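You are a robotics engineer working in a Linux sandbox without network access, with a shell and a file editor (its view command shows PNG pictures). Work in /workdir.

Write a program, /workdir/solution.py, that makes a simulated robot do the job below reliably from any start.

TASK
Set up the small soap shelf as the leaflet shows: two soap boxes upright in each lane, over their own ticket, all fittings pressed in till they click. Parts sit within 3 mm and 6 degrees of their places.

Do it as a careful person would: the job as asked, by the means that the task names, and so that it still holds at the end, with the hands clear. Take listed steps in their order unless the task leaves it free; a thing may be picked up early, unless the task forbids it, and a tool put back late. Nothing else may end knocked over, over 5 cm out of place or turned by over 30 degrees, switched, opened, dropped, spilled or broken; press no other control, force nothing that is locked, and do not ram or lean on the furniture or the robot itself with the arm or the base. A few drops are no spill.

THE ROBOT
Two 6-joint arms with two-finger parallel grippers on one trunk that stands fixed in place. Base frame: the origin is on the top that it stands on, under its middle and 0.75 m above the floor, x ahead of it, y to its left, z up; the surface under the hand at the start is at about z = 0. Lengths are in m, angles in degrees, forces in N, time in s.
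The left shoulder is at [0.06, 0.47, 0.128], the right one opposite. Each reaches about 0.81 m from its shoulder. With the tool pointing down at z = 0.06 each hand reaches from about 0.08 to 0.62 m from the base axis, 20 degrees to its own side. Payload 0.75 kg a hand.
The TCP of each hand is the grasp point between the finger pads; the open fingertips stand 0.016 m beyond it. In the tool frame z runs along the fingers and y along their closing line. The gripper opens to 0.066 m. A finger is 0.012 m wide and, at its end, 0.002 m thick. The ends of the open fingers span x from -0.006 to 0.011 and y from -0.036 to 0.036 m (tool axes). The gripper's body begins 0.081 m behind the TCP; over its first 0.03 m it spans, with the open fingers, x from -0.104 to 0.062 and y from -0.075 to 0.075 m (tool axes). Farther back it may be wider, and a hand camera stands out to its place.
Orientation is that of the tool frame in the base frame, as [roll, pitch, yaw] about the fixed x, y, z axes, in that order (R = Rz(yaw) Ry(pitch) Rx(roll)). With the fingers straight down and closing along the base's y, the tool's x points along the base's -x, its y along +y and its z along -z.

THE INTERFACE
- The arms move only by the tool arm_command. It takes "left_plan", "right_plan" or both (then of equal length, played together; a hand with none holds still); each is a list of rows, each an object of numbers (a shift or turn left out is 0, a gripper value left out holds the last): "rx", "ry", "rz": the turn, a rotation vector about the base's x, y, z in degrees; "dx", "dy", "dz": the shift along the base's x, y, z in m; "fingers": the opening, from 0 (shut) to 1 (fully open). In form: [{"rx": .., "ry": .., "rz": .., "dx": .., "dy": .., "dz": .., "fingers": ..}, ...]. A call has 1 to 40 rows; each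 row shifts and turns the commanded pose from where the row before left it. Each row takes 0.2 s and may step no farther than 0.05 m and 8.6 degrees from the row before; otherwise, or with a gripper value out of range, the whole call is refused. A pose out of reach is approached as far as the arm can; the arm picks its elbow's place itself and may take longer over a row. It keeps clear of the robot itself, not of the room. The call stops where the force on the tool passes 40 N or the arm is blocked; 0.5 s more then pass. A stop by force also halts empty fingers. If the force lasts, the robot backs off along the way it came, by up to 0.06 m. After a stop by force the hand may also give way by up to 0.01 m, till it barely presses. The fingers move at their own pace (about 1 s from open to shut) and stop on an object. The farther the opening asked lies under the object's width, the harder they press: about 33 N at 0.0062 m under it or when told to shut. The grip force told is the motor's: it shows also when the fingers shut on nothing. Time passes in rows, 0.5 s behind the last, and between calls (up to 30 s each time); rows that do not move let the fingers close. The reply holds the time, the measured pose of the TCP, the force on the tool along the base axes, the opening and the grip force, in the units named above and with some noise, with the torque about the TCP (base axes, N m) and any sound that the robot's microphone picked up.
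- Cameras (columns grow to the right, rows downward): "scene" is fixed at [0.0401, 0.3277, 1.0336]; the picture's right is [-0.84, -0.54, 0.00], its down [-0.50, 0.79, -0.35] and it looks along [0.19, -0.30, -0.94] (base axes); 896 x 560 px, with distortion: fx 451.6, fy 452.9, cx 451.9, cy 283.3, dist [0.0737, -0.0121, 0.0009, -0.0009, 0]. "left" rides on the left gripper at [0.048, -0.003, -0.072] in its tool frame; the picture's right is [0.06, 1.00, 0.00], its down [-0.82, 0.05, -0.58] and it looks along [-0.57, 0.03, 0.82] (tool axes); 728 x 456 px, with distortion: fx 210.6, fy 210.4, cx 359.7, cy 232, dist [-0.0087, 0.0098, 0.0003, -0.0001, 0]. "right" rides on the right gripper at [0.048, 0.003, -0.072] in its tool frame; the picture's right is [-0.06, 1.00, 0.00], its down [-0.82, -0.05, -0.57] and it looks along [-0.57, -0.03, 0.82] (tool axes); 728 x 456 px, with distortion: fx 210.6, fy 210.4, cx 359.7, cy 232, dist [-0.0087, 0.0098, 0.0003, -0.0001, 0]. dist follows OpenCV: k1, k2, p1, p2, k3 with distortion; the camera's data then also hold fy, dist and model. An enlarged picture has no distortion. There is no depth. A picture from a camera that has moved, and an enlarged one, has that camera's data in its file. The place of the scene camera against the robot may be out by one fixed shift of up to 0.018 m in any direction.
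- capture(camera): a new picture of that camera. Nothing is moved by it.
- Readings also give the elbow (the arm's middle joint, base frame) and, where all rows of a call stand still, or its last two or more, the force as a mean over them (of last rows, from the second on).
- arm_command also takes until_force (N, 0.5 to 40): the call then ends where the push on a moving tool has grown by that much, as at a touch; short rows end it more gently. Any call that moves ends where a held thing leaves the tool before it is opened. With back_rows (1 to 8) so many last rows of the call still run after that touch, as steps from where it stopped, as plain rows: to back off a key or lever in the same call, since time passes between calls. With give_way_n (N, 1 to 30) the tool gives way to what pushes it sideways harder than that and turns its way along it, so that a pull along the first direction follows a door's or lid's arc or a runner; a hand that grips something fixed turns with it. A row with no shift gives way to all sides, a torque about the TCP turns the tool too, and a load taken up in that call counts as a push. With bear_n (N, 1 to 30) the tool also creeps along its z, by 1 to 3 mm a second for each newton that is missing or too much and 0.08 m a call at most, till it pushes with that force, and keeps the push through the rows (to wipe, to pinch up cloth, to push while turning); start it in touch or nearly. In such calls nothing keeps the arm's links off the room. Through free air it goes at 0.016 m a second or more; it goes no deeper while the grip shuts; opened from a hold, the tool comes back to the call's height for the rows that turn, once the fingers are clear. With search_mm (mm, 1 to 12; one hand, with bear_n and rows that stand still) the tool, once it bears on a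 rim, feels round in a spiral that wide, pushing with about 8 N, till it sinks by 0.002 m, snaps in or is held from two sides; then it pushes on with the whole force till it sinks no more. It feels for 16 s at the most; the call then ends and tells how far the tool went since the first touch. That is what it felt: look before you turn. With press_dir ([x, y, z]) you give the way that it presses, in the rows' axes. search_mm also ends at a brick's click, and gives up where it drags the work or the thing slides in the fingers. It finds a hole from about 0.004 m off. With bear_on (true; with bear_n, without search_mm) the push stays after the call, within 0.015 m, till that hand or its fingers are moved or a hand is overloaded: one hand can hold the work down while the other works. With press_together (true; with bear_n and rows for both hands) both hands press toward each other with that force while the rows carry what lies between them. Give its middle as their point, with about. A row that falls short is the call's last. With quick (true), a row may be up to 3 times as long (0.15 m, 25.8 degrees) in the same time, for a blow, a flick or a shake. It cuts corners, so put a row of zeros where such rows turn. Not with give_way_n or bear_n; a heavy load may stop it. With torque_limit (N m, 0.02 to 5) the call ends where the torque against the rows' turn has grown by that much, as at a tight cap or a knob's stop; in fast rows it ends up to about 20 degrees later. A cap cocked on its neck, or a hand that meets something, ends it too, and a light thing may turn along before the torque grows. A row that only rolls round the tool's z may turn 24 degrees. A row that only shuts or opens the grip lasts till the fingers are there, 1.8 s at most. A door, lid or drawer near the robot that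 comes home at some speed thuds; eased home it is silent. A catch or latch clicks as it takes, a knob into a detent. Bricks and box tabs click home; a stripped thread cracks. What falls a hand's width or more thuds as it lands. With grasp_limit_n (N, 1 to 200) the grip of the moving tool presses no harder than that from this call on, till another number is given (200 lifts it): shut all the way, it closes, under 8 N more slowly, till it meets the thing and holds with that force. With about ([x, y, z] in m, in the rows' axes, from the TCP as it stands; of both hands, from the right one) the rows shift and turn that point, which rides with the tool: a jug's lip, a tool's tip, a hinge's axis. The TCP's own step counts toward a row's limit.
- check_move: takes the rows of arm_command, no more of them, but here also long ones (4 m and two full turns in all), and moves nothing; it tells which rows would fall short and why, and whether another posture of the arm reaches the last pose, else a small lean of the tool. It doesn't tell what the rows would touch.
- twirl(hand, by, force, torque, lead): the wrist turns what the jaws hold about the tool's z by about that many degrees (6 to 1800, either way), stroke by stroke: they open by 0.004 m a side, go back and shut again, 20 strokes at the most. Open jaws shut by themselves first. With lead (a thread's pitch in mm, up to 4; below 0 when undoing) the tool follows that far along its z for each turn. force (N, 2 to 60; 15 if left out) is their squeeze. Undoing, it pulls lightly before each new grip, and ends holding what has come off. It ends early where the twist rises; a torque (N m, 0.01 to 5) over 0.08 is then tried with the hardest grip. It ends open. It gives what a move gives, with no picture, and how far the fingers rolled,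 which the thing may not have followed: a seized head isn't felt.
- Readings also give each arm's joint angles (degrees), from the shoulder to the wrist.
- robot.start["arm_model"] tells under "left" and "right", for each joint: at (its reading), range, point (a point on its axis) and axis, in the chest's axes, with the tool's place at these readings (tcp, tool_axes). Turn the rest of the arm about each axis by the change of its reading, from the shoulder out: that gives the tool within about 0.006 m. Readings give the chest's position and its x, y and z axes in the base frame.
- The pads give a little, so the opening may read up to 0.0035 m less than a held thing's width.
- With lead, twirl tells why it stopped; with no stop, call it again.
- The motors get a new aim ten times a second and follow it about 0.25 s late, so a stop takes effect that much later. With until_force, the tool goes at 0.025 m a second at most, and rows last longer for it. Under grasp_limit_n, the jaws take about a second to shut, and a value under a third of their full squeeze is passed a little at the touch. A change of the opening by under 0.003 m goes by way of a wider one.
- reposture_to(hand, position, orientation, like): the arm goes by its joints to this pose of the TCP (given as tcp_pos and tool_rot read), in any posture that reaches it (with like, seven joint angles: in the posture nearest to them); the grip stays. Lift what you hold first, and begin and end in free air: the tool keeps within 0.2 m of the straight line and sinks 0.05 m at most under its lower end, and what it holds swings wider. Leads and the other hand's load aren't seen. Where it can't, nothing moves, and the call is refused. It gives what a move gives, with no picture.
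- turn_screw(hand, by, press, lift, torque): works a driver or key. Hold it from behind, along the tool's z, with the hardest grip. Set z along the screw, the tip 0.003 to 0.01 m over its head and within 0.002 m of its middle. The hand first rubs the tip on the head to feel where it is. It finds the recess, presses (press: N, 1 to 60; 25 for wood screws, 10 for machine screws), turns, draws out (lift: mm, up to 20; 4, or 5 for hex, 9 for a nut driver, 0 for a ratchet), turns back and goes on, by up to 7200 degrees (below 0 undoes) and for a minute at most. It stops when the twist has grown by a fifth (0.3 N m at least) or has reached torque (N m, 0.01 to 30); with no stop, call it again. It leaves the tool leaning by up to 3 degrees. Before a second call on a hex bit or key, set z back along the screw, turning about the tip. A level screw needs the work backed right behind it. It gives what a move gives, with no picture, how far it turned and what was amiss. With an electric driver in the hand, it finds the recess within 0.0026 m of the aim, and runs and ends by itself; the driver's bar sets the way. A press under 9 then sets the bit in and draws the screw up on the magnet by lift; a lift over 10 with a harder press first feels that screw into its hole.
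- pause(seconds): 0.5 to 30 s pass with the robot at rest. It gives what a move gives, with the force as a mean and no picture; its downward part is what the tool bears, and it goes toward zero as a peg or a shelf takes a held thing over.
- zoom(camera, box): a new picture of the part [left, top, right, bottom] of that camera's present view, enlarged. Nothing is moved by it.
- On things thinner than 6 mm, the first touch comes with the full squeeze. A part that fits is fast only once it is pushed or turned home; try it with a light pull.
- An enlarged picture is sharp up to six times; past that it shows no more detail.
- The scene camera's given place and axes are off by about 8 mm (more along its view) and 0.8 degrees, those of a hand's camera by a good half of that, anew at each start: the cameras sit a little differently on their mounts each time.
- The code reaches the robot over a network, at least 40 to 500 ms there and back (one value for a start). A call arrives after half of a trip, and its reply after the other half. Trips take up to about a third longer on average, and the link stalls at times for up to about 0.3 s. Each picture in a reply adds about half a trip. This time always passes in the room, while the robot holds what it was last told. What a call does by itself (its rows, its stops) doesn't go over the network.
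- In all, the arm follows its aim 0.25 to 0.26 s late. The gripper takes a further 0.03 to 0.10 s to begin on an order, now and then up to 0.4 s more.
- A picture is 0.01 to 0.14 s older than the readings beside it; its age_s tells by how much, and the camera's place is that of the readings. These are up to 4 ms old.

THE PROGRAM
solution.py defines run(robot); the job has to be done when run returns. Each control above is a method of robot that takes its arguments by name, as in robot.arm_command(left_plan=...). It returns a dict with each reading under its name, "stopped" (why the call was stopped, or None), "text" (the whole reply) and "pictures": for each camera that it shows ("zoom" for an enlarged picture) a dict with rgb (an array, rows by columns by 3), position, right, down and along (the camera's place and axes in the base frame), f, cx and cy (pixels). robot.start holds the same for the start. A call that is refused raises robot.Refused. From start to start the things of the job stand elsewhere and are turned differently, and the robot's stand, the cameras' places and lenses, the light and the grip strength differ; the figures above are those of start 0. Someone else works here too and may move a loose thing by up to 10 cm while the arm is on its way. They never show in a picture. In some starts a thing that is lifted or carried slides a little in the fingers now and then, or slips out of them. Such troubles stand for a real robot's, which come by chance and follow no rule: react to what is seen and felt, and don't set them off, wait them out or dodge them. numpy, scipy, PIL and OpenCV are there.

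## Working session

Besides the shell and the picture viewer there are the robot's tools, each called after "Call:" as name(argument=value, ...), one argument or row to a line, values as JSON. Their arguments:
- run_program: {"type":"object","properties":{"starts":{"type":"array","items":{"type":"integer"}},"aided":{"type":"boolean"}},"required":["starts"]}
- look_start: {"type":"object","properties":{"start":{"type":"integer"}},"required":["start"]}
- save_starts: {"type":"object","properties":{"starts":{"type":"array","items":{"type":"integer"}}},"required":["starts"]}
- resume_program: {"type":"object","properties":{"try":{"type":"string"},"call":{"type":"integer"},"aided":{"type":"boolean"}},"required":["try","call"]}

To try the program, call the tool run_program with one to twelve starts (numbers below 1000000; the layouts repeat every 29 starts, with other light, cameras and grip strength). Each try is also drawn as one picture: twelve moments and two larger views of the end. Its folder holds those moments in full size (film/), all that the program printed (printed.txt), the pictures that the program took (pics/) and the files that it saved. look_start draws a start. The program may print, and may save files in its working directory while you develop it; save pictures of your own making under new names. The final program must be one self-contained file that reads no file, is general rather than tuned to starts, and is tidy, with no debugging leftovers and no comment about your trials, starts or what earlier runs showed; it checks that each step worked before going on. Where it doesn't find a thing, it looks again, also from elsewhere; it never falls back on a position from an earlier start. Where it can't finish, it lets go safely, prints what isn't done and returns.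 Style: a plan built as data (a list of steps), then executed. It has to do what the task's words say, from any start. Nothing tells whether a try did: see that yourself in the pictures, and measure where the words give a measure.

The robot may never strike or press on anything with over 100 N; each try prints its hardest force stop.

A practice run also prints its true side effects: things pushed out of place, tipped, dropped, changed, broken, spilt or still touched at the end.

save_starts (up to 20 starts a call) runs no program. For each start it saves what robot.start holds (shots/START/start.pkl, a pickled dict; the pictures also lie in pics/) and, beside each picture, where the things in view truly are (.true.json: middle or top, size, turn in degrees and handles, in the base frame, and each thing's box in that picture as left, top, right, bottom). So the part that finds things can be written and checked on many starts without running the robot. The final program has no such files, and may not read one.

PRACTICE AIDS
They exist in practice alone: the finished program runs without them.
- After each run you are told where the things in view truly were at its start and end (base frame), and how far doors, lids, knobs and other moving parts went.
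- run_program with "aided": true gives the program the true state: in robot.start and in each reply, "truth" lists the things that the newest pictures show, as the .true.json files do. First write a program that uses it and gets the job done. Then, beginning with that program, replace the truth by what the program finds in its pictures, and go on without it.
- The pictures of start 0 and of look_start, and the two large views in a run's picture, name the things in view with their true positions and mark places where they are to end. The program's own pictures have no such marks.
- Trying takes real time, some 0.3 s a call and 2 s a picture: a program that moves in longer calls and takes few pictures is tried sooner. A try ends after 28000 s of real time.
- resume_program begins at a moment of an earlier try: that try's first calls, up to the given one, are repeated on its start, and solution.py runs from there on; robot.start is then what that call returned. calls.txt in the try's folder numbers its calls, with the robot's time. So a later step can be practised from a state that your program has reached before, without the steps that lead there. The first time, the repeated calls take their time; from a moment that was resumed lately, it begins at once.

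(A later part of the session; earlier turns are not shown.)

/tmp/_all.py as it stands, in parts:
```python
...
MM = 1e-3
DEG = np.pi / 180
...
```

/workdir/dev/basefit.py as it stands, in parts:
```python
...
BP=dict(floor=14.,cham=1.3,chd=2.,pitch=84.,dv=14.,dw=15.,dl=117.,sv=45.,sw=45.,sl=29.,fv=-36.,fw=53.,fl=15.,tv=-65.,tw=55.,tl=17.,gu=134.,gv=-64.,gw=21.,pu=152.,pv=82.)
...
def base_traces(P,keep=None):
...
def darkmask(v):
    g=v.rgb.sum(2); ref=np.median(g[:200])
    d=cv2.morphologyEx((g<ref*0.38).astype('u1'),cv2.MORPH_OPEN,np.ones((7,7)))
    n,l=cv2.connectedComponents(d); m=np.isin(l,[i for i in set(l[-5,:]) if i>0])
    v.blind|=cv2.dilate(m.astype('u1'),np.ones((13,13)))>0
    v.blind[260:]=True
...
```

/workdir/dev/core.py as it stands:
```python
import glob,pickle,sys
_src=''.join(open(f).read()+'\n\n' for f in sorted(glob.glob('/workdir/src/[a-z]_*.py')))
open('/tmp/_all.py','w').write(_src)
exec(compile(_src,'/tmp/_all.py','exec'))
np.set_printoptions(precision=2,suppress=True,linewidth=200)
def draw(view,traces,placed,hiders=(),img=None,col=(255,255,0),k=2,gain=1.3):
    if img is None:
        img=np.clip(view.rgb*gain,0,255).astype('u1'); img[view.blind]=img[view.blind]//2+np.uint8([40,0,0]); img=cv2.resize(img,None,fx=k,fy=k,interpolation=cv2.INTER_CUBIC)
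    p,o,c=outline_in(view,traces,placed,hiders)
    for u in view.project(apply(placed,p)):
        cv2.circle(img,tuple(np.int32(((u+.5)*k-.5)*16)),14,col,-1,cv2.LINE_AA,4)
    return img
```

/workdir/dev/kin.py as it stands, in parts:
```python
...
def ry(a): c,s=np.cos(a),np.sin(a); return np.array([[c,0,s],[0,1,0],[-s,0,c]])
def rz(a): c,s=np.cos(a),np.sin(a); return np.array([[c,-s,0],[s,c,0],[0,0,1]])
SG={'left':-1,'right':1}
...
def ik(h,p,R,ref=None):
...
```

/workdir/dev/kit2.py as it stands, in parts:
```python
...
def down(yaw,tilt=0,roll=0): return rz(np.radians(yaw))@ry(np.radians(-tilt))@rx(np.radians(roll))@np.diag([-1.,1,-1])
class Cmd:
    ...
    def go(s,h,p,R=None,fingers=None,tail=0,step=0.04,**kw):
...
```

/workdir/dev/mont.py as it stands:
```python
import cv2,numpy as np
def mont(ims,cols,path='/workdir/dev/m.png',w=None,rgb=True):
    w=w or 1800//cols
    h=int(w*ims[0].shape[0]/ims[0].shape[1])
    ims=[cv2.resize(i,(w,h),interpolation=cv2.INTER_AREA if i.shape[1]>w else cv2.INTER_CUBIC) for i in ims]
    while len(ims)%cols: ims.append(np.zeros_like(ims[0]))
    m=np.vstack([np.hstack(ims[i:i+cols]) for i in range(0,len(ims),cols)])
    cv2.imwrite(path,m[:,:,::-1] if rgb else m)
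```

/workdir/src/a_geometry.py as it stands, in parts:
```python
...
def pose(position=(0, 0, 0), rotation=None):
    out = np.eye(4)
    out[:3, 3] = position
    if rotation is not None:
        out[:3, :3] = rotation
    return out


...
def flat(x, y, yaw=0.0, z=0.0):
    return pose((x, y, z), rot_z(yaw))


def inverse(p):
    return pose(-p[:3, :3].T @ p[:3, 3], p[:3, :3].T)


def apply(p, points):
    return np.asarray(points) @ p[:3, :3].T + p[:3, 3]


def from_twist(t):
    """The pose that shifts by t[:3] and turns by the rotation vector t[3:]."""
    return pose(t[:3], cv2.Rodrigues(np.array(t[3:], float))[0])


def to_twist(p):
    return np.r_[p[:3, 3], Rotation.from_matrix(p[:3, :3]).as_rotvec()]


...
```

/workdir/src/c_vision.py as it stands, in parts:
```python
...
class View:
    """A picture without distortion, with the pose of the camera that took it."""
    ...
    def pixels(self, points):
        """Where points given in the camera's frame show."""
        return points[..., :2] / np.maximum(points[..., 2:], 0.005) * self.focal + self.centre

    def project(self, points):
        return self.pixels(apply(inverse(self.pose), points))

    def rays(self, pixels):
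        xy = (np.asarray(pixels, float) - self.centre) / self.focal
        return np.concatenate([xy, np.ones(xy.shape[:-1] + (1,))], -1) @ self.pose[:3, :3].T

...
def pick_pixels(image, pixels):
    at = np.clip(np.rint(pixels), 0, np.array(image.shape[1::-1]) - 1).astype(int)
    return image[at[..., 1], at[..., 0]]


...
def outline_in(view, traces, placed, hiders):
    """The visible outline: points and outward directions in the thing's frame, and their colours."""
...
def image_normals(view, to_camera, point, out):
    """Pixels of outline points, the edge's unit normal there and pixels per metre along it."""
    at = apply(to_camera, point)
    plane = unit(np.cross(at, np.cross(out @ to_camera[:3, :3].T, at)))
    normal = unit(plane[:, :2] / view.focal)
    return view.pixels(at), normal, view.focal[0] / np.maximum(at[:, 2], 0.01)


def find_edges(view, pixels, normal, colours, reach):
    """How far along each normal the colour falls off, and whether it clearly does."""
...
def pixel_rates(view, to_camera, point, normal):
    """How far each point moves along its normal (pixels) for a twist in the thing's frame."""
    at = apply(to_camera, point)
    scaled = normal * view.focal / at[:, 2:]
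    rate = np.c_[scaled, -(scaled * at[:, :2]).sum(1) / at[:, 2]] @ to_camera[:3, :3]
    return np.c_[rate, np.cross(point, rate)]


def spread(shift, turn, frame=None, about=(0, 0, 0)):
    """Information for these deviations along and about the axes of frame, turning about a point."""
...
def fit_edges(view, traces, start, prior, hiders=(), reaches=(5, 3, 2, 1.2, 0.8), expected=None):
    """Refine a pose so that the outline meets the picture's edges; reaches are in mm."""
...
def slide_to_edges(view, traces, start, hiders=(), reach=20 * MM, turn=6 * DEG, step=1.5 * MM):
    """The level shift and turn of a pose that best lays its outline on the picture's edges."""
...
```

View /workdir/dev/m10.png

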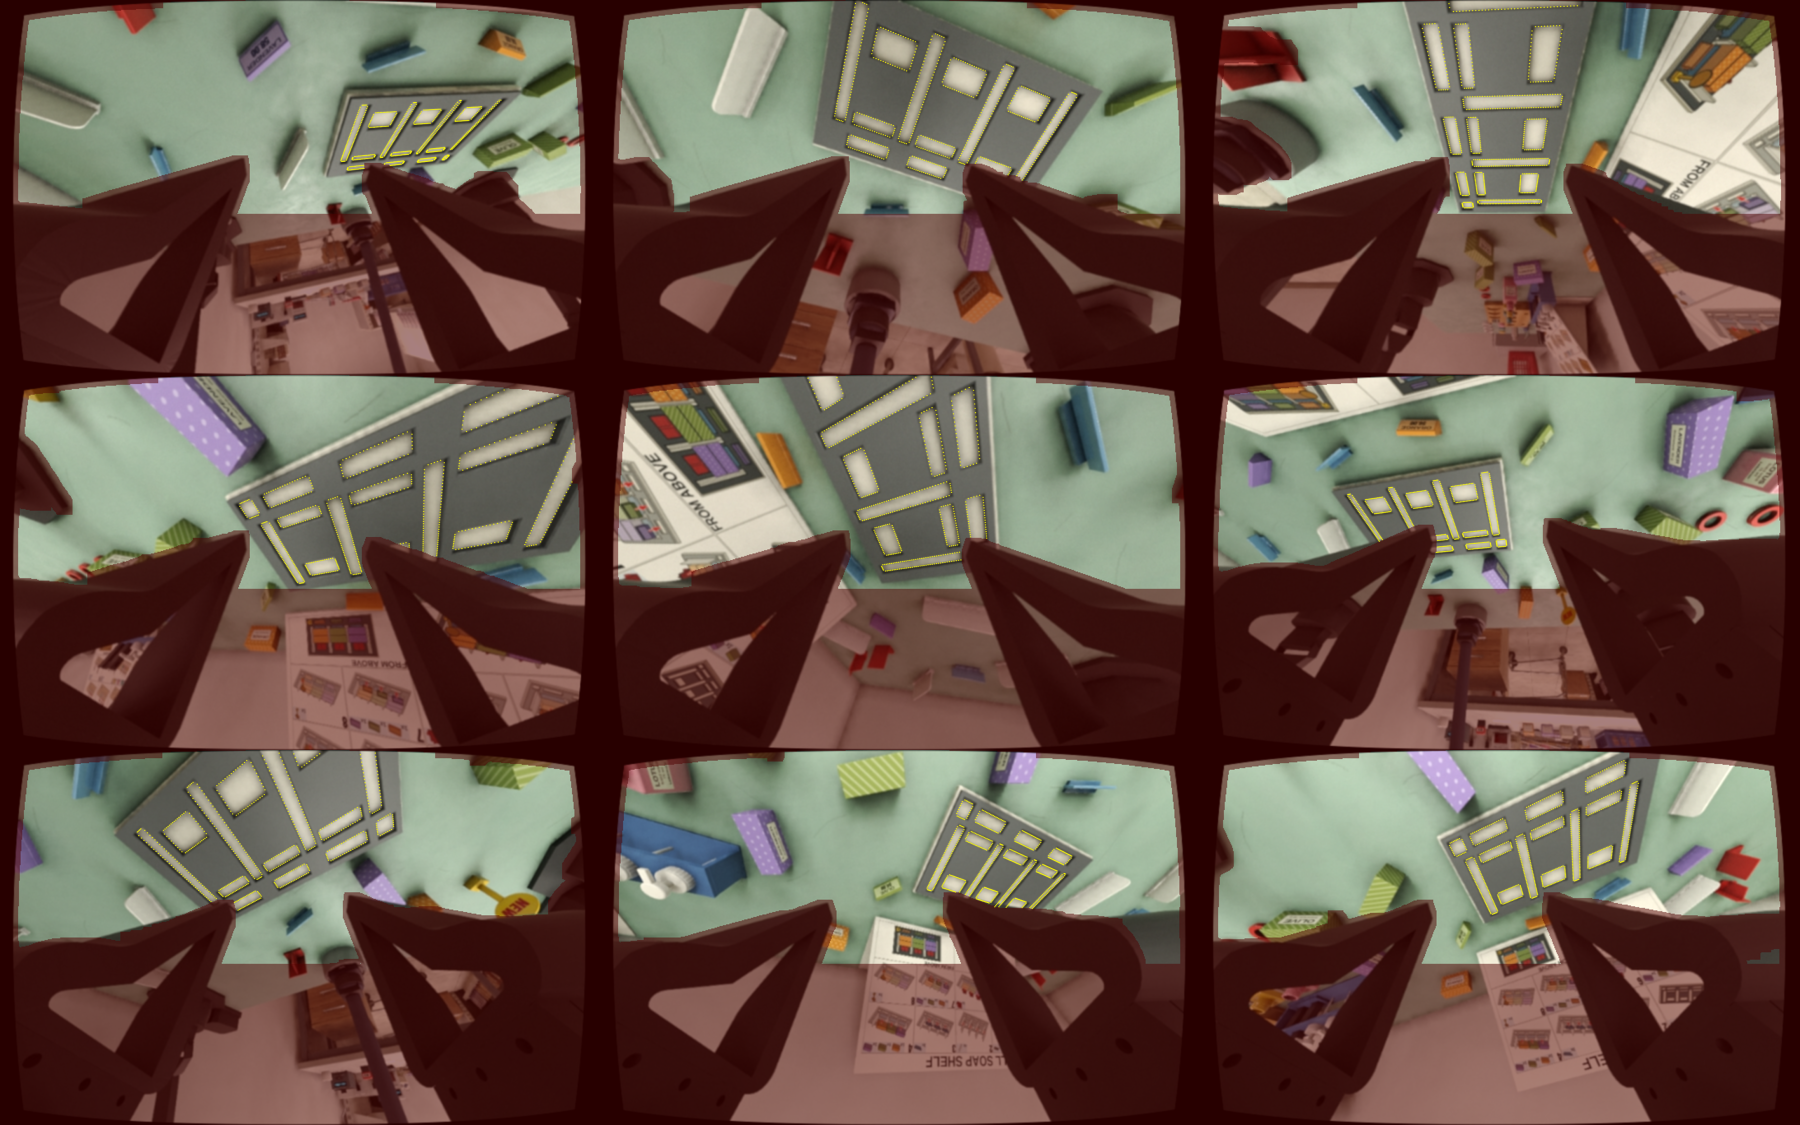

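```bash
cd /workdir/dev; cat > shapefit.py <<'E'
from core import *
def shapefit(make,P,free,items,iters=4,reaches=(1.5,1,.8),prior=None,verbose=True):
    """items: [view,pose,hiders,expected]"""
    P=dict(P)
    for it in range(iters):
        tr=make(P); alts=[make({**P,k:P[k]+0.1}) for k in free]
        H=np.eye(len(free))*0.3; g=np.zeros(len(free)); allr=[]
        for item in items:
            v,T,hid=item[:3]; pr=prior if prior is not None else spread(0.03,6*DEG)
            f=fit_edges(v,tr,T,pr,hid,reaches=reaches); T=item[1]=f.pose
            p,o,c=outline_in(v,tr,T,hid); tc=inverse(v.pose)@T
            if len(p)<20: continue
            px,n,sc=image_normals(v,tc,p,o)
            rr=np.ceil(max(2,reaches[-1]*1.5*MM*np.median(sc)))
            off,cl=find_edges(v,px,n,c,rr)
            w=cl*np.maximum(1-(off/(rr*(1.0 if it<iters/2 else 0.6)))**2,0)**2
            J=pixel_rates(v,tc,p,n); D=[]
            eye=apply(inverse(T),v.pose[:3,3])
            for a in alts:
                t=a(eye); p2=np.vstack([x[0] for x in t]); o2=np.vstack([x[1] for x in t])
                dd,i=cKDTree(np.c_[p2,o2*0.005]).query(np.c_[p,o*0.005])
                d=((v.pixels(apply(tc,p2[i]))-px)*n).sum(1)
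                D.append(np.where((dd<0.002)&(np.abs(d)<0.35*MM*sc),d,0)/0.1)
            D=np.array(D).T
            A=(J.T*w)@J+pr; Bm=(J.T*w)@D
            H+=(D.T*w)@D-Bm.T@np.linalg.solve(A,Bm); g+=(D.T*w)@off-Bm.T@np.linalg.solve(A,(J.T*w)@off)
            allr.append((np.sqrt((w*(off/sc/MM)**2).sum()/w.sum()),f.support))
        d=np.clip(np.linalg.solve(H,g),-1,1)
        for k,x in zip(free,d): P[k]+=x
        if verbose and it==iters-1:
            sd=np.sqrt(np.diag(np.linalg.inv(H)))
            print(np.mean(allr,0),{k:f'{P[k]:.2f}({s:.2f})' for k,s in zip(free,sd)},'last step',np.abs(d).max().round(2))
    return P
E
cat > basefit2.py <<'E'
from basefit import *
from shapefit import shapefit
items=[]
for s,r in pickle.load(open('basefit.pkl','rb')):
    for x,T,sup,cam,vp,B in r[::3]:
        v=View(x['pic']); darkmask(v); items.append([v,T,()])
free=[k for k in BP if k not in('pu','pv','pitch','dv','chd')]
P=shapefit(base_traces,BP,free,items)
o=pickle.load(open('../runs/006_start7/views.pkl','rb')); B=flat(0.179,-0.008,-84*DEG); it2=[];ims=[]
for x in o[27:]:
    v=View(x['r']['pictures']['right']); darkmask(v); tr=base_traces(P)
    T=slide_to_edges(v,tr,B,reach=16*MM,turn=6*DEG,step=1.5*MM)
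    f=fit_edges(v,tr,T,spread(0.02,5*DEG),reaches=(5,4,3,2,1.2,.8,.8))
    z=View(x['z']['pictures']['zoom']); 
    z.blind|=pick_pixels(v.blind,v.project(z.pose[:3,3]+z.rays(np.dstack(np.meshgrid(np.arange(z.size[0]),np.arange(z.size[1]))))))
    g=fit_edges(z,tr,f.pose,spread(0.02,5*DEG),reaches=(1.2,.8,.8))
    print(f.support,g.support,to_twist(inverse(inverse(v.pose)@f.pose@inverse(g.pose)@z.pose))*[1e3,1e3,1e3,57,57,57])
    it2.append([z,g.pose,()]); ims.append(draw(z,tr,g.pose,gain=1.8))
P=shapefit(base_traces,P,free+['chd'],it2,reaches=(1,.6))
P=shapefit(base_traces,P,free+['chd'],it2+items,reaches=(1,.6))
mont([ims[0],ims[4]],2)
E
time python3 basefit2.py
```

```text
[0.2  0.96] {'floor': '14.55(0.07)', 'cham': '2.27(0.15)', 'dw': '14.50(0.04)', 'dl': '115.63(0.10)', 'sv': '44.29(0.05)', 'sw': '44.42(0.06)', 'sl': '28.19(0.06)', 'fv': '-36.13(0.05)', 'fw': '52.20(0.08)', 'fl': '14.08(0.05)', 'tv': '-65.04(0.05)', 'tw': '54.19(0.09)', 'tl': '16.00(0.05)', 'gu': '133.92(0.10)', 'gv': '-65.01(0.11)', 'gw': '20.04(0.13)'} last step 0.13
0.8486238532110092 0.8110599078341014 [-0.27  0.01  0.12  0.07  0.06  0.  ]
0.8538461538461538 0.9444444444444444 [-0.13  1.39  1.06  0.25 -0.16 -0.12]
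0.9427480916030534 1.0 [-1.02  2.54  0.42  1.02  0.42 -0.47]
0.9504132231404959 1.0 [ 1.63  0.7   0.72 -0.09 -0.58 -0.28]
0.7838541666666666 0.8383838383838383 [-0.26  0.88  0.62  0.41  0.2  -0.11]
0.9661016949152542 0.9595959595959596 [-1.16 -0.98 -0.79  0.23 -0.08 -0.04]
0.7890625 0.7782101167315175 [-0.16 -0.76 -0.1  -0.17 -0.05 -0.12]
[0.06 0.95] {'floor': '12.91(0.15)', 'cham': '2.62(0.16)', 'dw': '15.01(0.05)', 'dl': '116.96(0.20)', 'sv': '44.40(0.09)', 'sw': '44.99(0.07)', 'sl': '29.03(0.11)', 'fv': '-36.01(0.10)', 'fw': '52.97(0.08)', 'fl': '14.92(0.06)', 'tv': '-64.53(0.11)', 'tw': '54.96(0.10)', 'tl': '15.99(0.08)', 'gu': '133.95(0.76)', 'gv': '-64.87(0.82)', 'gw': '20.76(1.50)', 'chd': '2.59(0.14)'} last step 0.15
[0.19 0.95] {'floor': '13.68(0.12)', 'cham': '2.50(0.14)', 'dw': '14.65(0.03)', 'dl': '115.87(0.09)', 'sv': '44.31(0.04)', 'sw': '44.62(0.05)', 'sl': '28.39(0.05)', 'fv': '-36.06(0.05)', 'fw': '52.56(0.06)', 'fl': '14.29(0.04)', 'tv': '-64.95(0.05)', 'tw': '54.51(0.07)', 'tl': '16.10(0.04)', 'gu': '133.90(0.09)', 'gv': '-64.97(0.11)', 'gw': '20.21(0.13)', 'chd': '2.56(0.12)'} last step 0.03
real	0m23.038s
user	0m22.784s
sys	0m0.547s
```

View /workdir/dev/m.png

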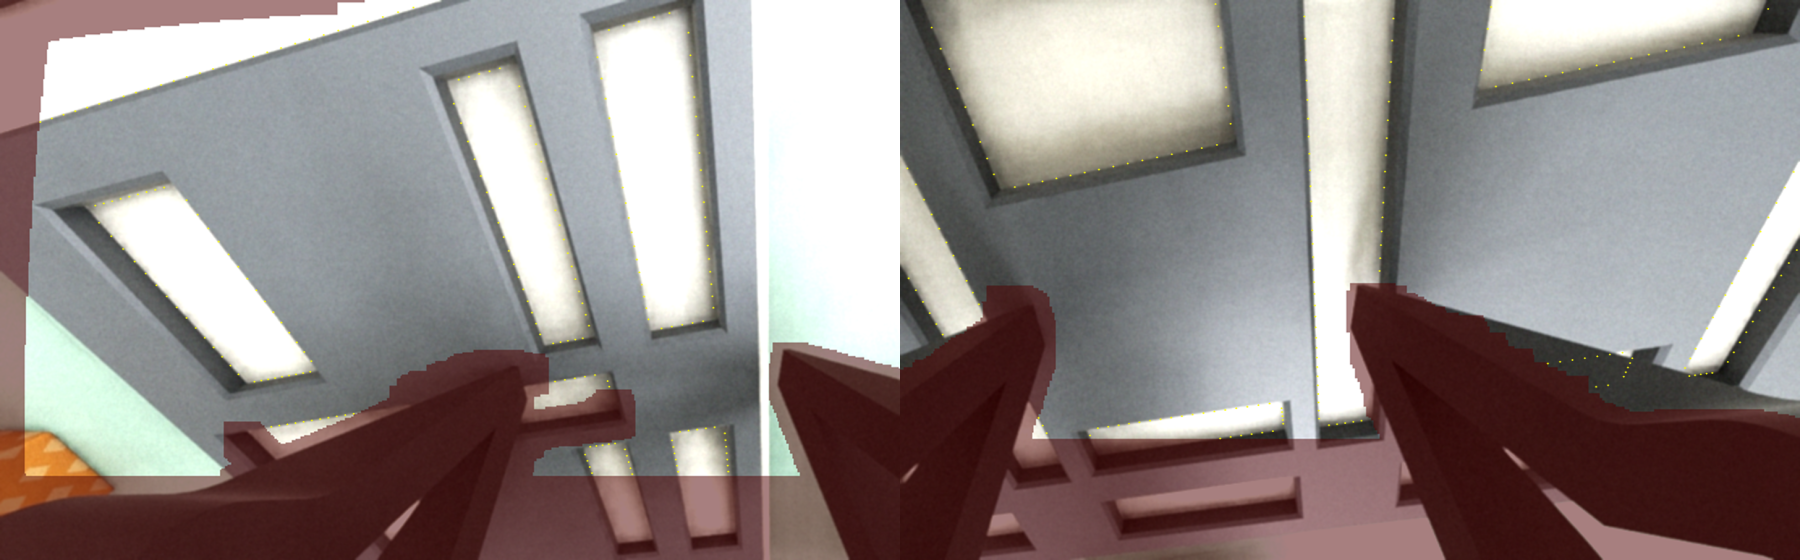

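```bash
cd /workdir/dev; sed -i 's/^BP=.*/BP=dict(floor=13.,cham=2.5,chd=2.5,pitch=84.,dv=14.,dw=15.,dl=117.,sv=44.4,sw=45.,sl=29.,fv=-36.,fw=53.,fl=15.,tv=-64.7,tw=55.,tl=16.2,gu=134.,gv=-65.,gw=21.,pu=152.,pv=82.)/' basefit.py; python3 basefit.py >/dev/null; cat > armfit.py <<'E'
from core import *
import kin
D=pickle.load(open('basefit.pkl','rb'))
def fk(h,q): return pose(*kin.fk(h,q))
def grav(h,q):
    # potential gradient for unit-ish masses
    def U(q):
        s=kin.SG[h]; R=kin.rz(s*q[0])@kin.ry(q[1]); e=R@kin.UP; R=R@kin.ry(q[2]-np.pi/2); w=e+R[:,0]*0.3
        T=fk(h,q); g=apply(T,[-0.012,0,-0.11])
        return 0.8*e[2]*0.7+0.8*(e[2]+w[2])/2+1.0*(g[2]-0.128)
    return np.array([(U(q+np.eye(6)[j]*1e-4)-U(q))/1e-4 for j in range(6)])*9.81
for s,r in D:
  for h in('left','right'):
    rr=[x for x in r if x[0]['h']==h and x[2]>0.75]
    Q=np.array([kin.ik(h,*kin.pose(x[0]['read'],h)) for x in rr])
    M0=inverse(fk(h,Q[0]))@rr[0][4]
    M0=from_twist(np.mean([to_twist(inverse(fk(h,q))@x[4]) for q,x in zip(Q,rr)],0))
    G=np.array([grav(h,q) for q in Q])
    def res(p,full=False,mode=0):
        o=[]
        for q,g,x in zip(Q,G,rr):
            qt=q+p[:6]*DEG-(p[6:12]*DEG*g if mode>0 else 0)-(p[12:18]*DEG*np.tanh(g/0.03) if mode>1 else 0)
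            Bc=flat(p[24]*MM,p[25]*MM,p[26]*DEG*0)
            t=to_twist(inverse(Bc@x[3])@fk(h,qt)@M0@from_twist(p[18:24]*[MM,MM,MM,DEG,DEG,DEG]))
            o.append(t/[MM,MM,MM,DEG,DEG,DEG])
        o=np.array(o)
        if full: return o
        return np.r_[(o*[1,1,1,4,4,4]).ravel(),p[:18]/5,p[18:21]/3,p[21:24]/0.4,p[24:]/1]
    for mode in(0,1,2):
        p=least_squares(res,np.zeros(27),kwargs=dict(mode=mode)).x
        o=res(p,True,mode)
        print(s,h,mode,'rms',o.std(0),'off',p[:6],'flex',p[6:12],'bl',p[12:18],'mount',p[18:24])
    if s==10:
        Mt=M0@from_twist(p[18:24]*[MM,MM,MM,DEG,DEG,DEG])
        for q,g,x in zip(Q,G,rr):
            T=x[3]@inverse(Mt); print((q/DEG).round(0),g.round(2),(kin.ik(h,T[:3,3],T[:3,:3])-q)/DEG)
E
python3 armfit.py
```

```text
10 left 0 rms [0.7  0.85 0.42 0.14 0.13 0.14] off [ 0.49  0.14 -0.03 -0.83 -1.86 -0.5 ] flex [-0. -0. -0.  0.  0. -0.] bl [-0. -0. -0.  0.  0.  0.] mount [-5.67 -3.66  4.54  0.04 -0.2  -0.03]
10 left 1 rms [0.7  0.85 0.41 0.12 0.13 0.14] off [ 0.5   0.27 -0.87 -0.84 -1.88 -0.5 ] flex [ 0.   -0.01  0.2  -0.19 -0.41  1.05] bl [ 0.  0.  0. -0.  0.  0.] mount [-5.68 -3.54  4.29  0.07 -0.19 -0.03]
10 left 2 rms [0.71 0.84 0.4  0.13 0.12 0.14] off [ 0.5   0.14 -0.44 -0.84 -1.88 -0.49] flex [ 0.   -0.01  0.2  -0.06 -0.52  0.18] bl [ 0.    0.14 -0.44 -0.03  0.03  0.04] mount [-5.68 -3.53  4.31  0.06 -0.19 -0.03]
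[  20.   28.   59.   19.  107. -158.] [ 0.   -8.27 -3.78  0.31  0.31  0.03] [ 0.65 -1.38  2.31 -0.9  -2.72 -0.92]
[  30.   24.   50.   14.  120. -154.] [ 0.   -7.66 -3.63  0.22  0.29  0.01] [ 0.8  -1.51  2.55 -0.91 -2.85 -0.55]
[  27.    7.   72.    6.  102. -150.] [ 0.   -6.11 -3.93  0.14  0.11  0.01] [ 0.77 -0.86  1.28 -0.77 -2.07 -0.27]
[  30.   24.   57.   21.  112. -117.] [ 0.   -7.89 -3.81  0.38  0.23 -0.  ] [ 0.72 -1.18  2.05 -0.77 -2.68 -0.69]
[ 67.  23.  64. -12.  91. -97.] [ 0.   -8.13 -4.13 -0.07 -0.01  0.  ] [ 1.17 -0.24  0.64 -0.99 -1.97  0.18]
[ 67.  25.  66. -12.  91. -96.] [ 0.   -8.3  -4.08 -0.07  0.04 -0.01] [ 1.01 -0.2   0.53 -0.81 -1.91  0.1 ]
[ 67.  23.  65. -13.  90. -97.] [ 0.   -8.09 -4.14 -0.08 -0.02  0.  ] [ 1.05 -0.13  0.48 -0.76 -1.72  0.11]
[ 75.  15.  68. -19.  99. -93.] [ 0.   -7.15 -4.05 -0.17  0.03 -0.01] [ 1.57  0.01  0.24 -1.13 -1.37  0.67]
[ 39.  36.  44.  24. 107. -77.] [ 0.   -9.19 -3.95  0.44  0.08 -0.02] [ 0.67 -1.75  3.45 -0.7  -3.6  -1.15]
[ 35.  42.  37.  22.  99. -58.] [ 0.   -9.79 -4.12  0.42 -0.11 -0.02] [ 0.7  -2.56  4.94 -0.94 -4.38 -1.22]
[ 55.  27.  61.   5.  89. -39.] [ 0.   -8.65 -4.26  0.16 -0.14 -0.  ] [ 1.01 -0.85  1.71 -0.9  -2.71 -0.11]
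[ 68.  12.  68.  -7.  96. -15.] [ 0.   -6.99 -4.23 -0.07 -0.18  0.02] [ 1.61 -0.47  0.94 -1.32 -2.05  0.75]
[49.  3. 91. 16. 75. -5.] [ 0.   -6.18 -4.39  0.23 -0.27 -0.03] [ 1.15 -0.69  1.02 -0.94 -2.31  0.15]
[60. 21. 67.  8. 79. -3.] [ 0.   -8.17 -4.44  0.12 -0.32 -0.01] [ 1.18 -0.62  1.3  -1.19 -2.69  0.17]
[66. 30. 62.  2. 74. 40.] [ 0.   -9.07 -4.42 -0.04 -0.3  -0.02] [ 0.99 -0.27  0.75 -0.96 -2.24  0.21]
[67. 32. 61.  2. 75. 40.] [ 0.   -9.27 -4.37 -0.05 -0.26 -0.02] [ 0.95 -0.41  0.8  -0.95 -2.27 -0.  ]
[66. 30. 61.  2. 74. 40.] [ 0.   -9.09 -4.44 -0.04 -0.32 -0.02] [ 0.96 -0.4   1.   -0.92 -2.27  0.05]
[41. 16. 82. 13. 95. 46.] [ 0.   -7.18 -3.95  0.11  0.13  0.  ] [ 0.79 -0.87  1.62 -0.48 -2.58 -0.27]
[ 61.  10.  80.  12.  94. 113.] [ 0.   -6.63 -4.01  0.07  0.1   0.02] [ 1.26 -0.47  0.91 -0.84 -2.43  0.22]
[ 47.  33.  51.  24.  97. 120.] [ 0.   -8.95 -4.03  0.26  0.05  0.02] [ 1.02 -1.22  2.26 -0.99 -3.03 -0.42]
[ 63.  21.  76. -10.  75. 133.] [ 0.   -7.91 -4.12 -0.23 -0.03 -0.02] [ 1.18 -0.39  0.98 -1.22 -2.18  0.41]
[ 74.   1.  94.   6.  72. 143.] [ 0.   -5.76 -4.2   0.01 -0.1  -0.01] [ 1.24 -0.07  0.34 -0.86 -2.07  0.33]
10 right 0 rms [1.11 0.96 0.99 0.23 0.19 0.07] off [ 0.9   0.63 -0.37 -3.06  1.05 -1.46] flex [ 0.  0.  0. -0.  0.  0.] bl [ 0.  0.  0. -0. -0. -0.] mount [ 4.47  3.9   0.37  0.16  0.12 -0.01]
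10 right 1 rms [1.15 0.92 0.93 0.22 0.18 0.07] off [ 0.89  1.05 -1.14 -3.03  1.04 -1.46] flex [-0.   -0.04  0.16 -0.36 -0.12 -1.52] bl [ 0. -0.  0.  0. -0. -0.] mount [ 4.45  4.08 -0.03  0.17  0.13  0.  ]
10 right 2 rms [1.14 0.92 0.92 0.22 0.18 0.07] off [ 0.89  0.53 -0.57 -3.03  1.05 -1.46] flex [ 0.   -0.04  0.16 -0.04 -0.32 -0.63] bl [-0.    0.53 -0.57 -0.06  0.05 -0.05] mount [ 4.46  4.09 -0.01  0.16  0.14  0.  ]
[  73.   19.   61.   -2.   82. -162.] [ 0.   -7.76 -4.22 -0.   -0.17  0.01] [ 1.41  0.96 -0.52 -3.78  0.88 -1.23]
[  55.   14.   68.   -1.   94. -155.] [ 0.   -7.08 -4.03  0.04  0.04  0.  ] [ 0.61  1.86 -2.26 -2.79  2.24 -1.78]
[  85.   19.   70.  -18.   77. -136.] [ 0.   -7.83 -4.24 -0.19 -0.12 -0.01] [ 0.53  0.9  -0.69 -2.85  1.06 -1.88]
[  38.   24.   52.   10.  104. -133.] [ 0.   -7.97 -3.92  0.22  0.07  0.01] [ 0.98  1.41 -1.79 -2.93  1.64 -1.27]
[  75.   21.   66.  -11.   74. -126.] [ 0.   -8.11 -4.34 -0.08 -0.22  0.02] [ 0.73  0.85 -0.5  -3.02  0.8  -1.65]
[  75.   21.   67.  -12.   74. -126.] [ 0.   -8.11 -4.33 -0.08 -0.21  0.02] [ 0.65  0.86 -0.65 -2.9   0.7  -1.74]
[  75.   18.   66.  -12.   74. -127.] [ 0.   -7.87 -4.37 -0.09 -0.26  0.02] [ 1.    0.67  0.03 -3.36  0.59 -1.21]
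[  64.   -5.  106.  -11.   66. -124.] [ 0.   -4.93 -4.17 -0.07 -0.12  0.01] [ 0.71  1.15 -0.75 -3.01  1.03 -1.6 ]
[ 55.  43.  30.  15. 111. -94.] [ 0.   -9.6  -3.85  0.31  0.06 -0.  ] [ 0.87  1.65 -2.38 -2.9   1.82 -1.22]
[ 75.  28.  58. -20.  99. -68.] [ 0.   -8.56 -4.08 -0.2   0.02  0.01] [ 0.96  0.94 -0.55 -3.43  0.92 -1.38]
[ 45.  33.  37.  -6.  94. -36.] [ 0.   -9.13 -4.2  -0.02 -0.32  0.03] [ 0.97  0.    0.56 -3.14  0.18 -1.13]
[ 57.   5. 101.   6.  53.   5.] [ 0.   -6.33 -4.39  0.06 -0.42 -0.02] [ 0.88  1.03 -0.72 -3.08  0.98 -1.38]
[42. 10. 65. -4. 98. 12.] [ 0.   -6.71 -4.19 -0.08 -0.23  0.  ] [ 1.01  1.09 -0.96 -3.15  1.17 -1.38]
[37. -9. 93.  6. 86. 16.] [ 0.   -4.65 -4.36  0.05 -0.27 -0.02] [ 1.11  1.12 -0.84 -3.    1.07 -1.3 ]
[ 77.   6.  75. -10.  85.  49.] [ 0.   -6.4  -4.36 -0.23 -0.3  -0.01] [ 0.62  1.22 -1.14 -2.86  1.28 -1.86]
[ 78.   8.  74. -10.  85.  50.] [ 0.   -6.69 -4.34 -0.24 -0.26 -0.01] [ 0.42  1.11 -1.1  -2.78  1.23 -1.96]
[ 77.   6.  73. -10.  85.  49.] [ 0.   -6.42 -4.36 -0.24 -0.32 -0.01] [ 0.52  1.22 -0.99 -2.72  1.38 -1.8 ]
[ 52.  47.  35.   9. 115.  78.] [ 0.   -9.86 -3.85  0.02  0.23  0.03] [ 0.75  1.9  -2.87 -2.92  2.19 -1.33]
[65.  2. 86. -4. 81. 85.] [ 0.   -5.9  -4.29 -0.18 -0.17 -0.02] [ 0.92  0.84 -0.44 -3.16  0.9  -1.41]
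[ 68.  34.  37. -15.  96.  89.] [ 0.   -9.06 -4.07 -0.32 -0.22 -0.03] [ 0.82  1.06 -0.98 -3.13  1.07 -1.62]
[ 58.   3.  82.   8.  88. 103.] [ 0.   -5.97 -4.18  0.01 -0.07 -0.01] [ 1.17  0.82 -0.52 -3.2   1.02 -1.17]
[ 40.   9.  72.  15.  79. 113.] [ 0.   -6.79 -4.32  0.12 -0.25 -0.02] [ 0.96  1.39 -1.55 -3.11  1.44 -1.38]
11 left 0 rms [0.46 0.66 0.55 0.16 0.11 0.14] off [ 0.15  0.18 -0.15 -0.35 -0.07  0.21] flex [-0.  0.  0. -0.  0. -0.] bl [ 0.  0.  0. -0.  0.  0.] mount [ 1.65 -5.24 -1.15 -0.64 -0.22 -0.19]
11 left 1 rms [0.46 0.67 0.53 0.14 0.1  0.13] off [ 0.15  0.41 -0.54 -0.35 -0.11  0.23] flex [ 0.   -0.02  0.08 -0.46 -0.36 -0.52] bl [ 0. -0. -0. -0.  0. -0.] mount [ 1.73 -5.09 -1.54 -0.57 -0.21 -0.18]
11 left 2 rms [0.46 0.67 0.53 0.14 0.11 0.13] off [ 0.15  0.2  -0.27 -0.36 -0.1   0.23] flex [-0.   -0.02  0.09 -0.49 -0.44 -0.05] bl [-0.    0.2  -0.27  0.01  0.02 -0.02] mount [ 1.72 -5.09 -1.54 -0.57 -0.21 -0.18]
11 right 0 rms [0.68 0.64 0.6  0.15 0.16 0.13] off [ 0.64  0.03  0.33 -1.6  -1.11  4.05] flex [ 0. -0. -0. -0.  0. -0.] bl [ 0. -0.  0. -0.  0.  0.] mount [-0.16  1.36  2.27  0.31 -0.03  0.01]
11 right 1 rms [0.67 0.63 0.61 0.14 0.14 0.13] off [ 0.64  0.16  0.54 -1.59 -1.15  4.04] flex [ 0.   -0.01 -0.05 -0.23  0.09 -2.34] bl [-0. -0. -0.  0.  0. -0.] mount [-0.15  1.49  2.    0.34 -0.03  0.02]
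11 right 2 rms [0.67 0.62 0.61 0.14 0.14 0.14] off [ 0.64  0.08  0.27 -1.6  -1.15  4.04] flex [ 0.   -0.01 -0.05 -0.29  0.06 -0.52] bl [ 0.    0.08  0.27  0.02  0.01 -0.09] mount [-0.14  1.49  1.99  0.34 -0.03  0.02]
```

```bash
cd /workdir/dev; cat > lagfit.py <<'E'
from core import *
import kin
def fk(h,q): return pose(*kin.fk(h,q))
def ik(h,T): return kin.ik(h,T[:3,3],T[:3,:3])
OFF={(10,'left'):[0.49,0.14,-0.03,-0.83,-1.86,-0.5],(10,'right'):[0.9,0.63,-0.37,-3.06,1.05,-1.46],(11,'left'):[0.15,0.18,-0.15,-0.35,-0.07,0.21],(11,'right'):[0.64,0.03,0.33,-1.6,-1.11,4.05]}
for (s,h),off in OFF.items():
    out,log,b,st=pickle.load(open(f'../runs/007_start{s}/cal.pkl','rb'))
    off=np.array(off)*DEG
    q0=kin.ik(h,*kin.pose(st,h)); T0=fk(h,q0); Tt0=fk(h,q0+off)
    print(s,h,'start true',Tt0[:3,3]*1000,to_twist(Tt0@inverse(pose(rotation=np.diag([-1,1,-1.]))))[3:]/DEG)
    L=[];MV=[];pq=q0+off
    for hh,qa,qb,r in log:
        if hh!=h: continue
        T=fk(h,qb); Tc=pose(Tt0[:3,3]+T[:3,3]-T0[:3,3],T[:3,:3]@T0[:3,:3].T@Tt0[:3,:3])
        qc=ik(h,Tc); qm=kin.ik(h,*kin.pose(r,h))+off
        L.append((qm-qc)/DEG); MV.append((qc-pq)/DEG); pq=qc
    L=np.array(L);MV=np.array(MV)
    for j in range(6):
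        a=L[MV[:,j]>2.8,j];b=L[MV[:,j]<-2.8,j]
        print('  j',j,'pos %.2f (%.2f) neg %.2f (%.2f)'%(a.mean(),a.std(),b.mean(),b.std()))
    if (s,h)==(11,'left'):
        for m,l in zip(MV[:27],L): print(m.round(0),l)
E
python3 lagfit.py
```

```text
10 left start true [345.28  85.33 213.22] [-0.21 -1.21 -0.9 ]
  j 0 pos 0.25 (0.33) neg 0.40 (0.43)
  j 1 pos -1.02 (0.53) neg 1.18 (0.49)
  j 2 pos -0.44 (1.07) neg 0.74 (0.87)
  j 3 pos -1.14 (0.67) neg -0.73 (0.65)
  j 4 pos -0.33 (0.93) neg 0.06 (0.81)
  j 5 pos 0.01 (0.46) neg 0.50 (0.26)
10 right start true [ 350.89 -234.37  214.51] [-3.39 -0.33  2.4 ]
  j 0 pos 0.78 (1.30) neg 1.54 (1.40)
  j 1 pos 1.29 (3.11) neg 3.63 (2.10)
  j 2 pos -3.57 (3.01) neg -2.36 (5.88)
  j 3 pos -3.12 (2.99) neg -2.13 (2.89)
  j 4 pos 2.83 (5.20) neg 3.93 (4.02)
  j 5 pos 0.86 (1.80) neg 0.88 (2.26)
11 left start true [308.05 176.11 252.57] [ 0.79  0.11 -0.  ]
  j 0 pos -0.22 (0.30) neg 0.09 (0.38)
  j 1 pos 0.21 (0.59) neg 2.49 (0.84)
  j 2 pos -1.20 (1.10) neg -0.74 (0.90)
  j 3 pos 0.02 (0.53) neg 0.40 (0.60)
  j 4 pos 1.17 (0.92) neg 1.80 (0.99)
  j 5 pos -0.27 (0.55) neg 0.46 (0.67)
[ -20.   17.  -19.   22.   12. -168.] [ 0.36  1.14 -1.94 -0.69  2.49  1.23]
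[ 31.  -7.   1. -39.  -6.   3.] [-0.13  3.58 -2.93  0.06  3.43 -0.53]
[-3. -2.  1. -1.  6.  5.] [ 0.53  2.89 -2.31 -0.31  2.11 -0.29]
[ -2.  27. -23.  14.   5.  28.] [ 0.28  0.88 -0.87 -0.14  2.   -0.24]
[-17.  -5.   8.  28. -10.   4.] [ 0.29  3.33 -2.21 -0.22  2.22  0.7 ]
[4. 4. 4. 4. 4. 4.] [-0.01 -0.09 -0.04 -0.02  0.5   0.35]
[-4. -4. -4. -4. -4. -4.] [ 0.23  2.81 -0.76  0.18  2.36  1.01]
[-4. -4. -4. -4. -4. -4.] [-0.04  3.75 -2.11  0.52  3.01  0.96]
[4. 4. 4. 4. 4. 4.] [-0.3   1.15 -2.49 -0.    1.98  0.64]
[  3. -15.  27.  -6. -17.   2.] [-0.35  2.76 -2.18  0.52  2.78 -0.03]
[  7.  21. -34. -14.  22.   1.] [-0.21  0.72 -0.84  0.67  1.9   0.08]
[ 19. -22.  24. -16.  -2.   1.] [-0.21  3.07 -2.75  0.71  2.52 -0.21]
[-18.   2.  -7.  10.  -2.   1.] [ 0.37  1.02 -2.03 -0.18  3.19 -0.07]
[  4.  10.   2.   3. -11.  18.] [-0.23  0.45 -1.9   0.35  2.71 -0.24]
[ 15. -13.   3. -18.  10.  27.] [-0.86  2.55 -1.99  1.28  1.24 -1.05]
[ 0. -8.  8.  9. -9. 14.] [-0.68  2.5  -2.06  0.7   1.58 -0.95]
[ -9.  12.  -3.  14. -17.  11.] [-0.41 -0.29  0.32  0.37  1.4  -1.06]
[4. 4. 4. 4. 4. 4.] [-0.56 -0.31 -0.06  0.47 -0.09 -0.6 ]
[-4. -4. -4. -4. -4. -4.] [-0.07  2.51 -0.33  0.85  1.28 -0.35]
[-4. -4. -4. -4. -4. -4.] [-0.18  2.35 -0.64  1.06  1.76 -0.45]
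[4. 4. 4. 4. 4. 4.] [-0.24 -0.22 -0.43  0.62  0.23 -0.68]
[-19. -15.  30. -12. -14.  47.] [ 0.3   0.72  0.48  0.3  -0.16 -0.61]
[  2.   7. -28.  16.  48.  33.] [ 0.3  -0.8   0.95 -0.72 -0.8   0.28]
[ 22.  -4.  -2. -19.  -3.  30.] [ 0.31  1.27  0.53 -0.37  0.28 -0.12]
[-16.  17. -12.  11. -12.   7.] [ 0.62 -0.4   0.04 -1.29  0.97  0.3 ]
[ 14.  -6.  22. -10. -22.  18.] [ 0.39  2.19 -1.54 -0.98  1.64  0.26]
[  -9.   11.  -18.   10.   19. -188.] [-0.07  0.49 -0.63  0.49  1.69  0.39]
11 right start true [351.89 -51.03 211.5 ] [-0.93 -1.24 -3.68]
  j 0 pos 0.37 (0.46) neg 0.75 (0.65)
  j 1 pos 0.12 (1.48) neg 1.87 (1.42)
  j 2 pos -1.83 (1.77) neg -2.17 (3.69)
  j 3 pos -2.07 (1.25) neg -1.21 (1.34)
  j 4 pos 1.17 (2.14) neg 2.34 (2.14)
  j 5 pos 0.14 (0.98) neg 0.22 (1.02)
```

```bash
cd /workdir/dev; cat > lagfit2.py <<'E'
exec(open('lagfit.py').read().split('for (s,h)')[0])
from armgrav import grav
for (s,h),off0 in OFF.items():
    out,log,b,st=pickle.load(open(f'../runs/007_start{s}/cal.pkl','rb'))
    log=[l for l in log if l[0]==h]
    q0=kin.ik(h,*kin.pose(st,h)); T0=fk(h,q0)
    QM=np.array([kin.ik(h,*kin.pose(l[3],h)) for l in log]); MV=np.array([l[2]-l[1] for l in log])/DEG; TS=[fk(h,l[2]) for l in log]
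    G=np.array([grav(h,q) for q in QM])
    big=np.abs(MV)>2.8
    for hyp in(0,1):
        off=np.array(off0)*DEG*hyp; Tt0=fk(h,q0+off)
        def lag(p):
            S=Tt0@from_twist(p[:6]*[MM,MM,MM,DEG,DEG,DEG])
            QC=np.array([ik(h,pose(S[:3,3]+T[:3,3]-T0[:3,3],T[:3,:3]@T0[:3,:3].T@S[:3,:3])) for T in TS])
            return (QM+off-QC)/DEG
        def res(p,full=False):
            r=lag(p)-p[6:12]+p[12:18]*np.sign(MV)-p[18:24]*G
            return r if full else np.r_[r[big],p*0.02]
        p=least_squares(res,np.zeros(24)).x; r=res(p,True)
        print(s,h,hyp,'rms',np.array([r[big[:,j],j].std() for j in range(6)]),'init',p[:6],'\n    bias',p[6:12],'fr',p[12:18],'g',p[18:])
        if hyp==0: print('    cmd0',(T0@from_twist(p[:6]*[MM,MM,MM,DEG,DEG,DEG]))[:3].ravel())
E
sed -n '1,11p' armfit.py | grep -v '^D=' > armgrav.py; python3 lagfit2.py
```

```text
10 left 0 rms [0.1  0.13 0.24 0.14 0.17 0.16] init [  0.2    0.59 -11.57   1.15  -0.86  -0.02] 
    bias [-0.02 -0.22  0.71 -0.02 -0.29  0.  ] fr [0.23 1.18 0.54 0.24 0.26 0.3 ] g [-0.   -0.18 -0.01 -0.6  -0.32  1.12]
    cmd0 [-1.   -0.    0.01  0.34 -0.    1.   -0.01  0.09 -0.01 -0.01 -1.    0.23]
10 left 1 rms [0.1  0.13 0.24 0.14 0.17 0.16] init [  3.01   6.52 -12.64   0.24   0.84  -0.21] 
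    bias [ 0.47 -0.08  0.68 -0.85 -2.15  0.21] fr [0.23 1.18 0.54 0.24 0.26 0.3 ] g [ 0.   -0.18 -0.01 -0.6  -0.32  1.12]
10 right 0 rms [0.11 0.16 0.29 0.12 0.24 0.19] init [ 1.63 -0.98 -7.68 -0.6  -1.01 -0.05] 
    bias [-0.09  0.35 -2.8  -0.06 -0.04 -0.06] fr [0.24 1.22 0.61 0.24 0.26 0.23] g [-0.   -0.14 -0.72 -1.24 -0.15 -0.5 ]
    cmd0 [-1.   -0.    0.01  0.35 -0.    1.    0.01 -0.23 -0.01  0.01 -1.    0.22]
10 right 1 rms [0.11 0.16 0.29 0.12 0.24 0.19] init [ 3.44  3.09 -9.8  -3.78 -0.16  0.43] 
    bias [ 0.81  0.98 -3.17 -3.12  1.01  0.43] fr [0.24 1.22 0.61 0.24 0.26 0.23] g [-0.   -0.14 -0.72 -1.24 -0.15 -0.5 ]
11 left 0 rms [0.22 0.28 0.54 0.16 0.36 0.26] init [ 3.08  2.35 -9.08  0.81 -0.9   0.05] 
    bias [-0.1   0.58  5.66  0.07 -0.   -0.06] fr [0.24 1.14 0.4  0.25 0.39 0.28] g [ 0.   -0.16  1.42 -1.21 -1.36 -3.94]
    cmd0 [-1.    0.    0.01  0.3   0.    1.   -0.    0.18 -0.01 -0.   -1.    0.26]
11 left 1 rms [0.22 0.28 0.54 0.16 0.36 0.26] init [ 3.88  3.09 -9.5   1.   -0.61  0.  ] 
    bias [ 0.05  0.76  5.52 -0.28 -0.07  0.  ] fr [0.24 1.14 0.4  0.25 0.39 0.28] g [-0.   -0.16  1.43 -1.21 -1.36 -3.94]
11 right 0 rms [0.2  0.57 0.9  0.13 0.41 0.28] init [-2.57 -1.75 -9.83 -1.11 -0.9   0.15] 
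    bias [ 0.31 -0.04  5.85 -0.06  0.09  0.13] fr [0.26 1.14 0.68 0.29 0.38 0.14] g [ 0.   -0.09  1.28 -0.68 -1.64 -0.89]
    cmd0 [-1.    0.    0.01  0.35  0.    1.    0.01 -0.06 -0.01  0.01 -1.    0.22]
11 right 1 rms [0.2  0.57 0.9  0.13 0.41 0.28] init [ -1.61  -4.5  -11.62  -1.32   0.9    0.29] 
    bias [ 0.95 -0.01  6.18 -1.66 -1.02  0.26] fr [0.26 1.14 0.68 0.29 0.38 0.14] g [-0.   -0.09  1.28 -0.68 -1.64 -0.89]
```

```bash
cd /workdir; cat > solution.py <<'E'
import sys; sys.path.insert(0,'/workdir/dev')
from kit2 import *
def zoom_at(robot,cam,P,pt,size):
    q=np.array(pt)-P['position']; z=q@P['along']
    H,W=P['rgb'].shape[:2]
    u=P['cx']+P['f']*(q@P['right'])/z; v=P['cy']+P['f']*(q@P['down'])/z
    w=min(P['f']*size/z,W/2-1); hh=w*H/W
    u=np.clip(u,w,W-w); v=np.clip(v,hh,H-hh)
    return robot.zoom(camera=cam,box=[int(u-w),int(v-hh),int(u+w),int(v+hh)])['pictures']['zoom']
def run(robot):
    c=Cmd(robot); out=[]
    S=robot.start['pictures']['scene']
    def back(u,v,z):
        r=S['along']+S['right']*(u-S['cx'])/S['f']+S['down']*(v-S['cy'])/S['f']
        return S['position']+r*(z-S['position'][2])/r[2]
    h='right'
    c.go('left',[0.33,0.42,0.27],down(0))
    p=np.array([0.22,-0.12,0.33]); d=p+[0,0,.05]-S['position']; az=np.degrees(np.arctan2(d[1],d[0]))
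    for yaw in (az,az-90):
        c.go(h,p,down(yaw))
        out.append(dict(name='grip',read=c.last,z=zoom_at(robot,'scene',S,p+[0,0,.09],0.2)))
        out.append(dict(name='grip',read=c.last,z=zoom_at(robot,'scene',S,p+[0,0,.03],0.09)))
    c.go(h,[0.3,-0.2,0.16],down(0))
    for f in (1,.7,.45,.2,0):
        c.go(h,c.q[h],fingers=f,tail=5)
        out.append(dict(name='finger',read=c.last,z=robot.capture(camera=h)['pictures'][h]))
    c.go(h,c.q[h],fingers=1,tail=4)
    def views(name,pt,yaws,size,zz,tilt=0,back=0.045):
        for yaw in yaws:
            p=np.array([pt[0],pt[1],zz])-back*np.array([np.cos(np.radians(yaw)),np.sin(np.radians(yaw)),0])
            c.go(h,p,down(yaw,tilt))
            P=robot.capture(camera=h)['pictures'][h]
            out.append(dict(name=name,read=c.last,pic=P,z=zoom_at(robot,h,P,pt,size),pt=pt))
    fl=back(552,518,0.008); print('flag',fl)
    views('flag',[fl[0],fl[1],0.045],[0,45,90,135,180,225],0.11,0.16,15,0.06)
    c.go(h,[0.3,-0.2,0.2],down(90))
    bx=min([t for t in robot.start['truth'] if 'lavender soap' in t['name']],key=lambda t:t['centre'][1]); print(bx)
    views('box',bx['centre'],[bx['yaw']%180+k for k in(-90,0,90)],0.09,0.16)
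    c.go(h,[0.3,-0.2,0.2],down(0))
    c.go(h,[0.42,-0.12,0.17],down(0,35))
    P=robot.capture(camera=h)['pictures'][h]
    out.append(dict(name='leaf',read=c.last,pic=P,z=zoom_at(robot,h,P,back(552,315,0.04),0.09)))
    pickle.dump(out,open('views.pkl','wb'))
E
```

```text
(no output)
```

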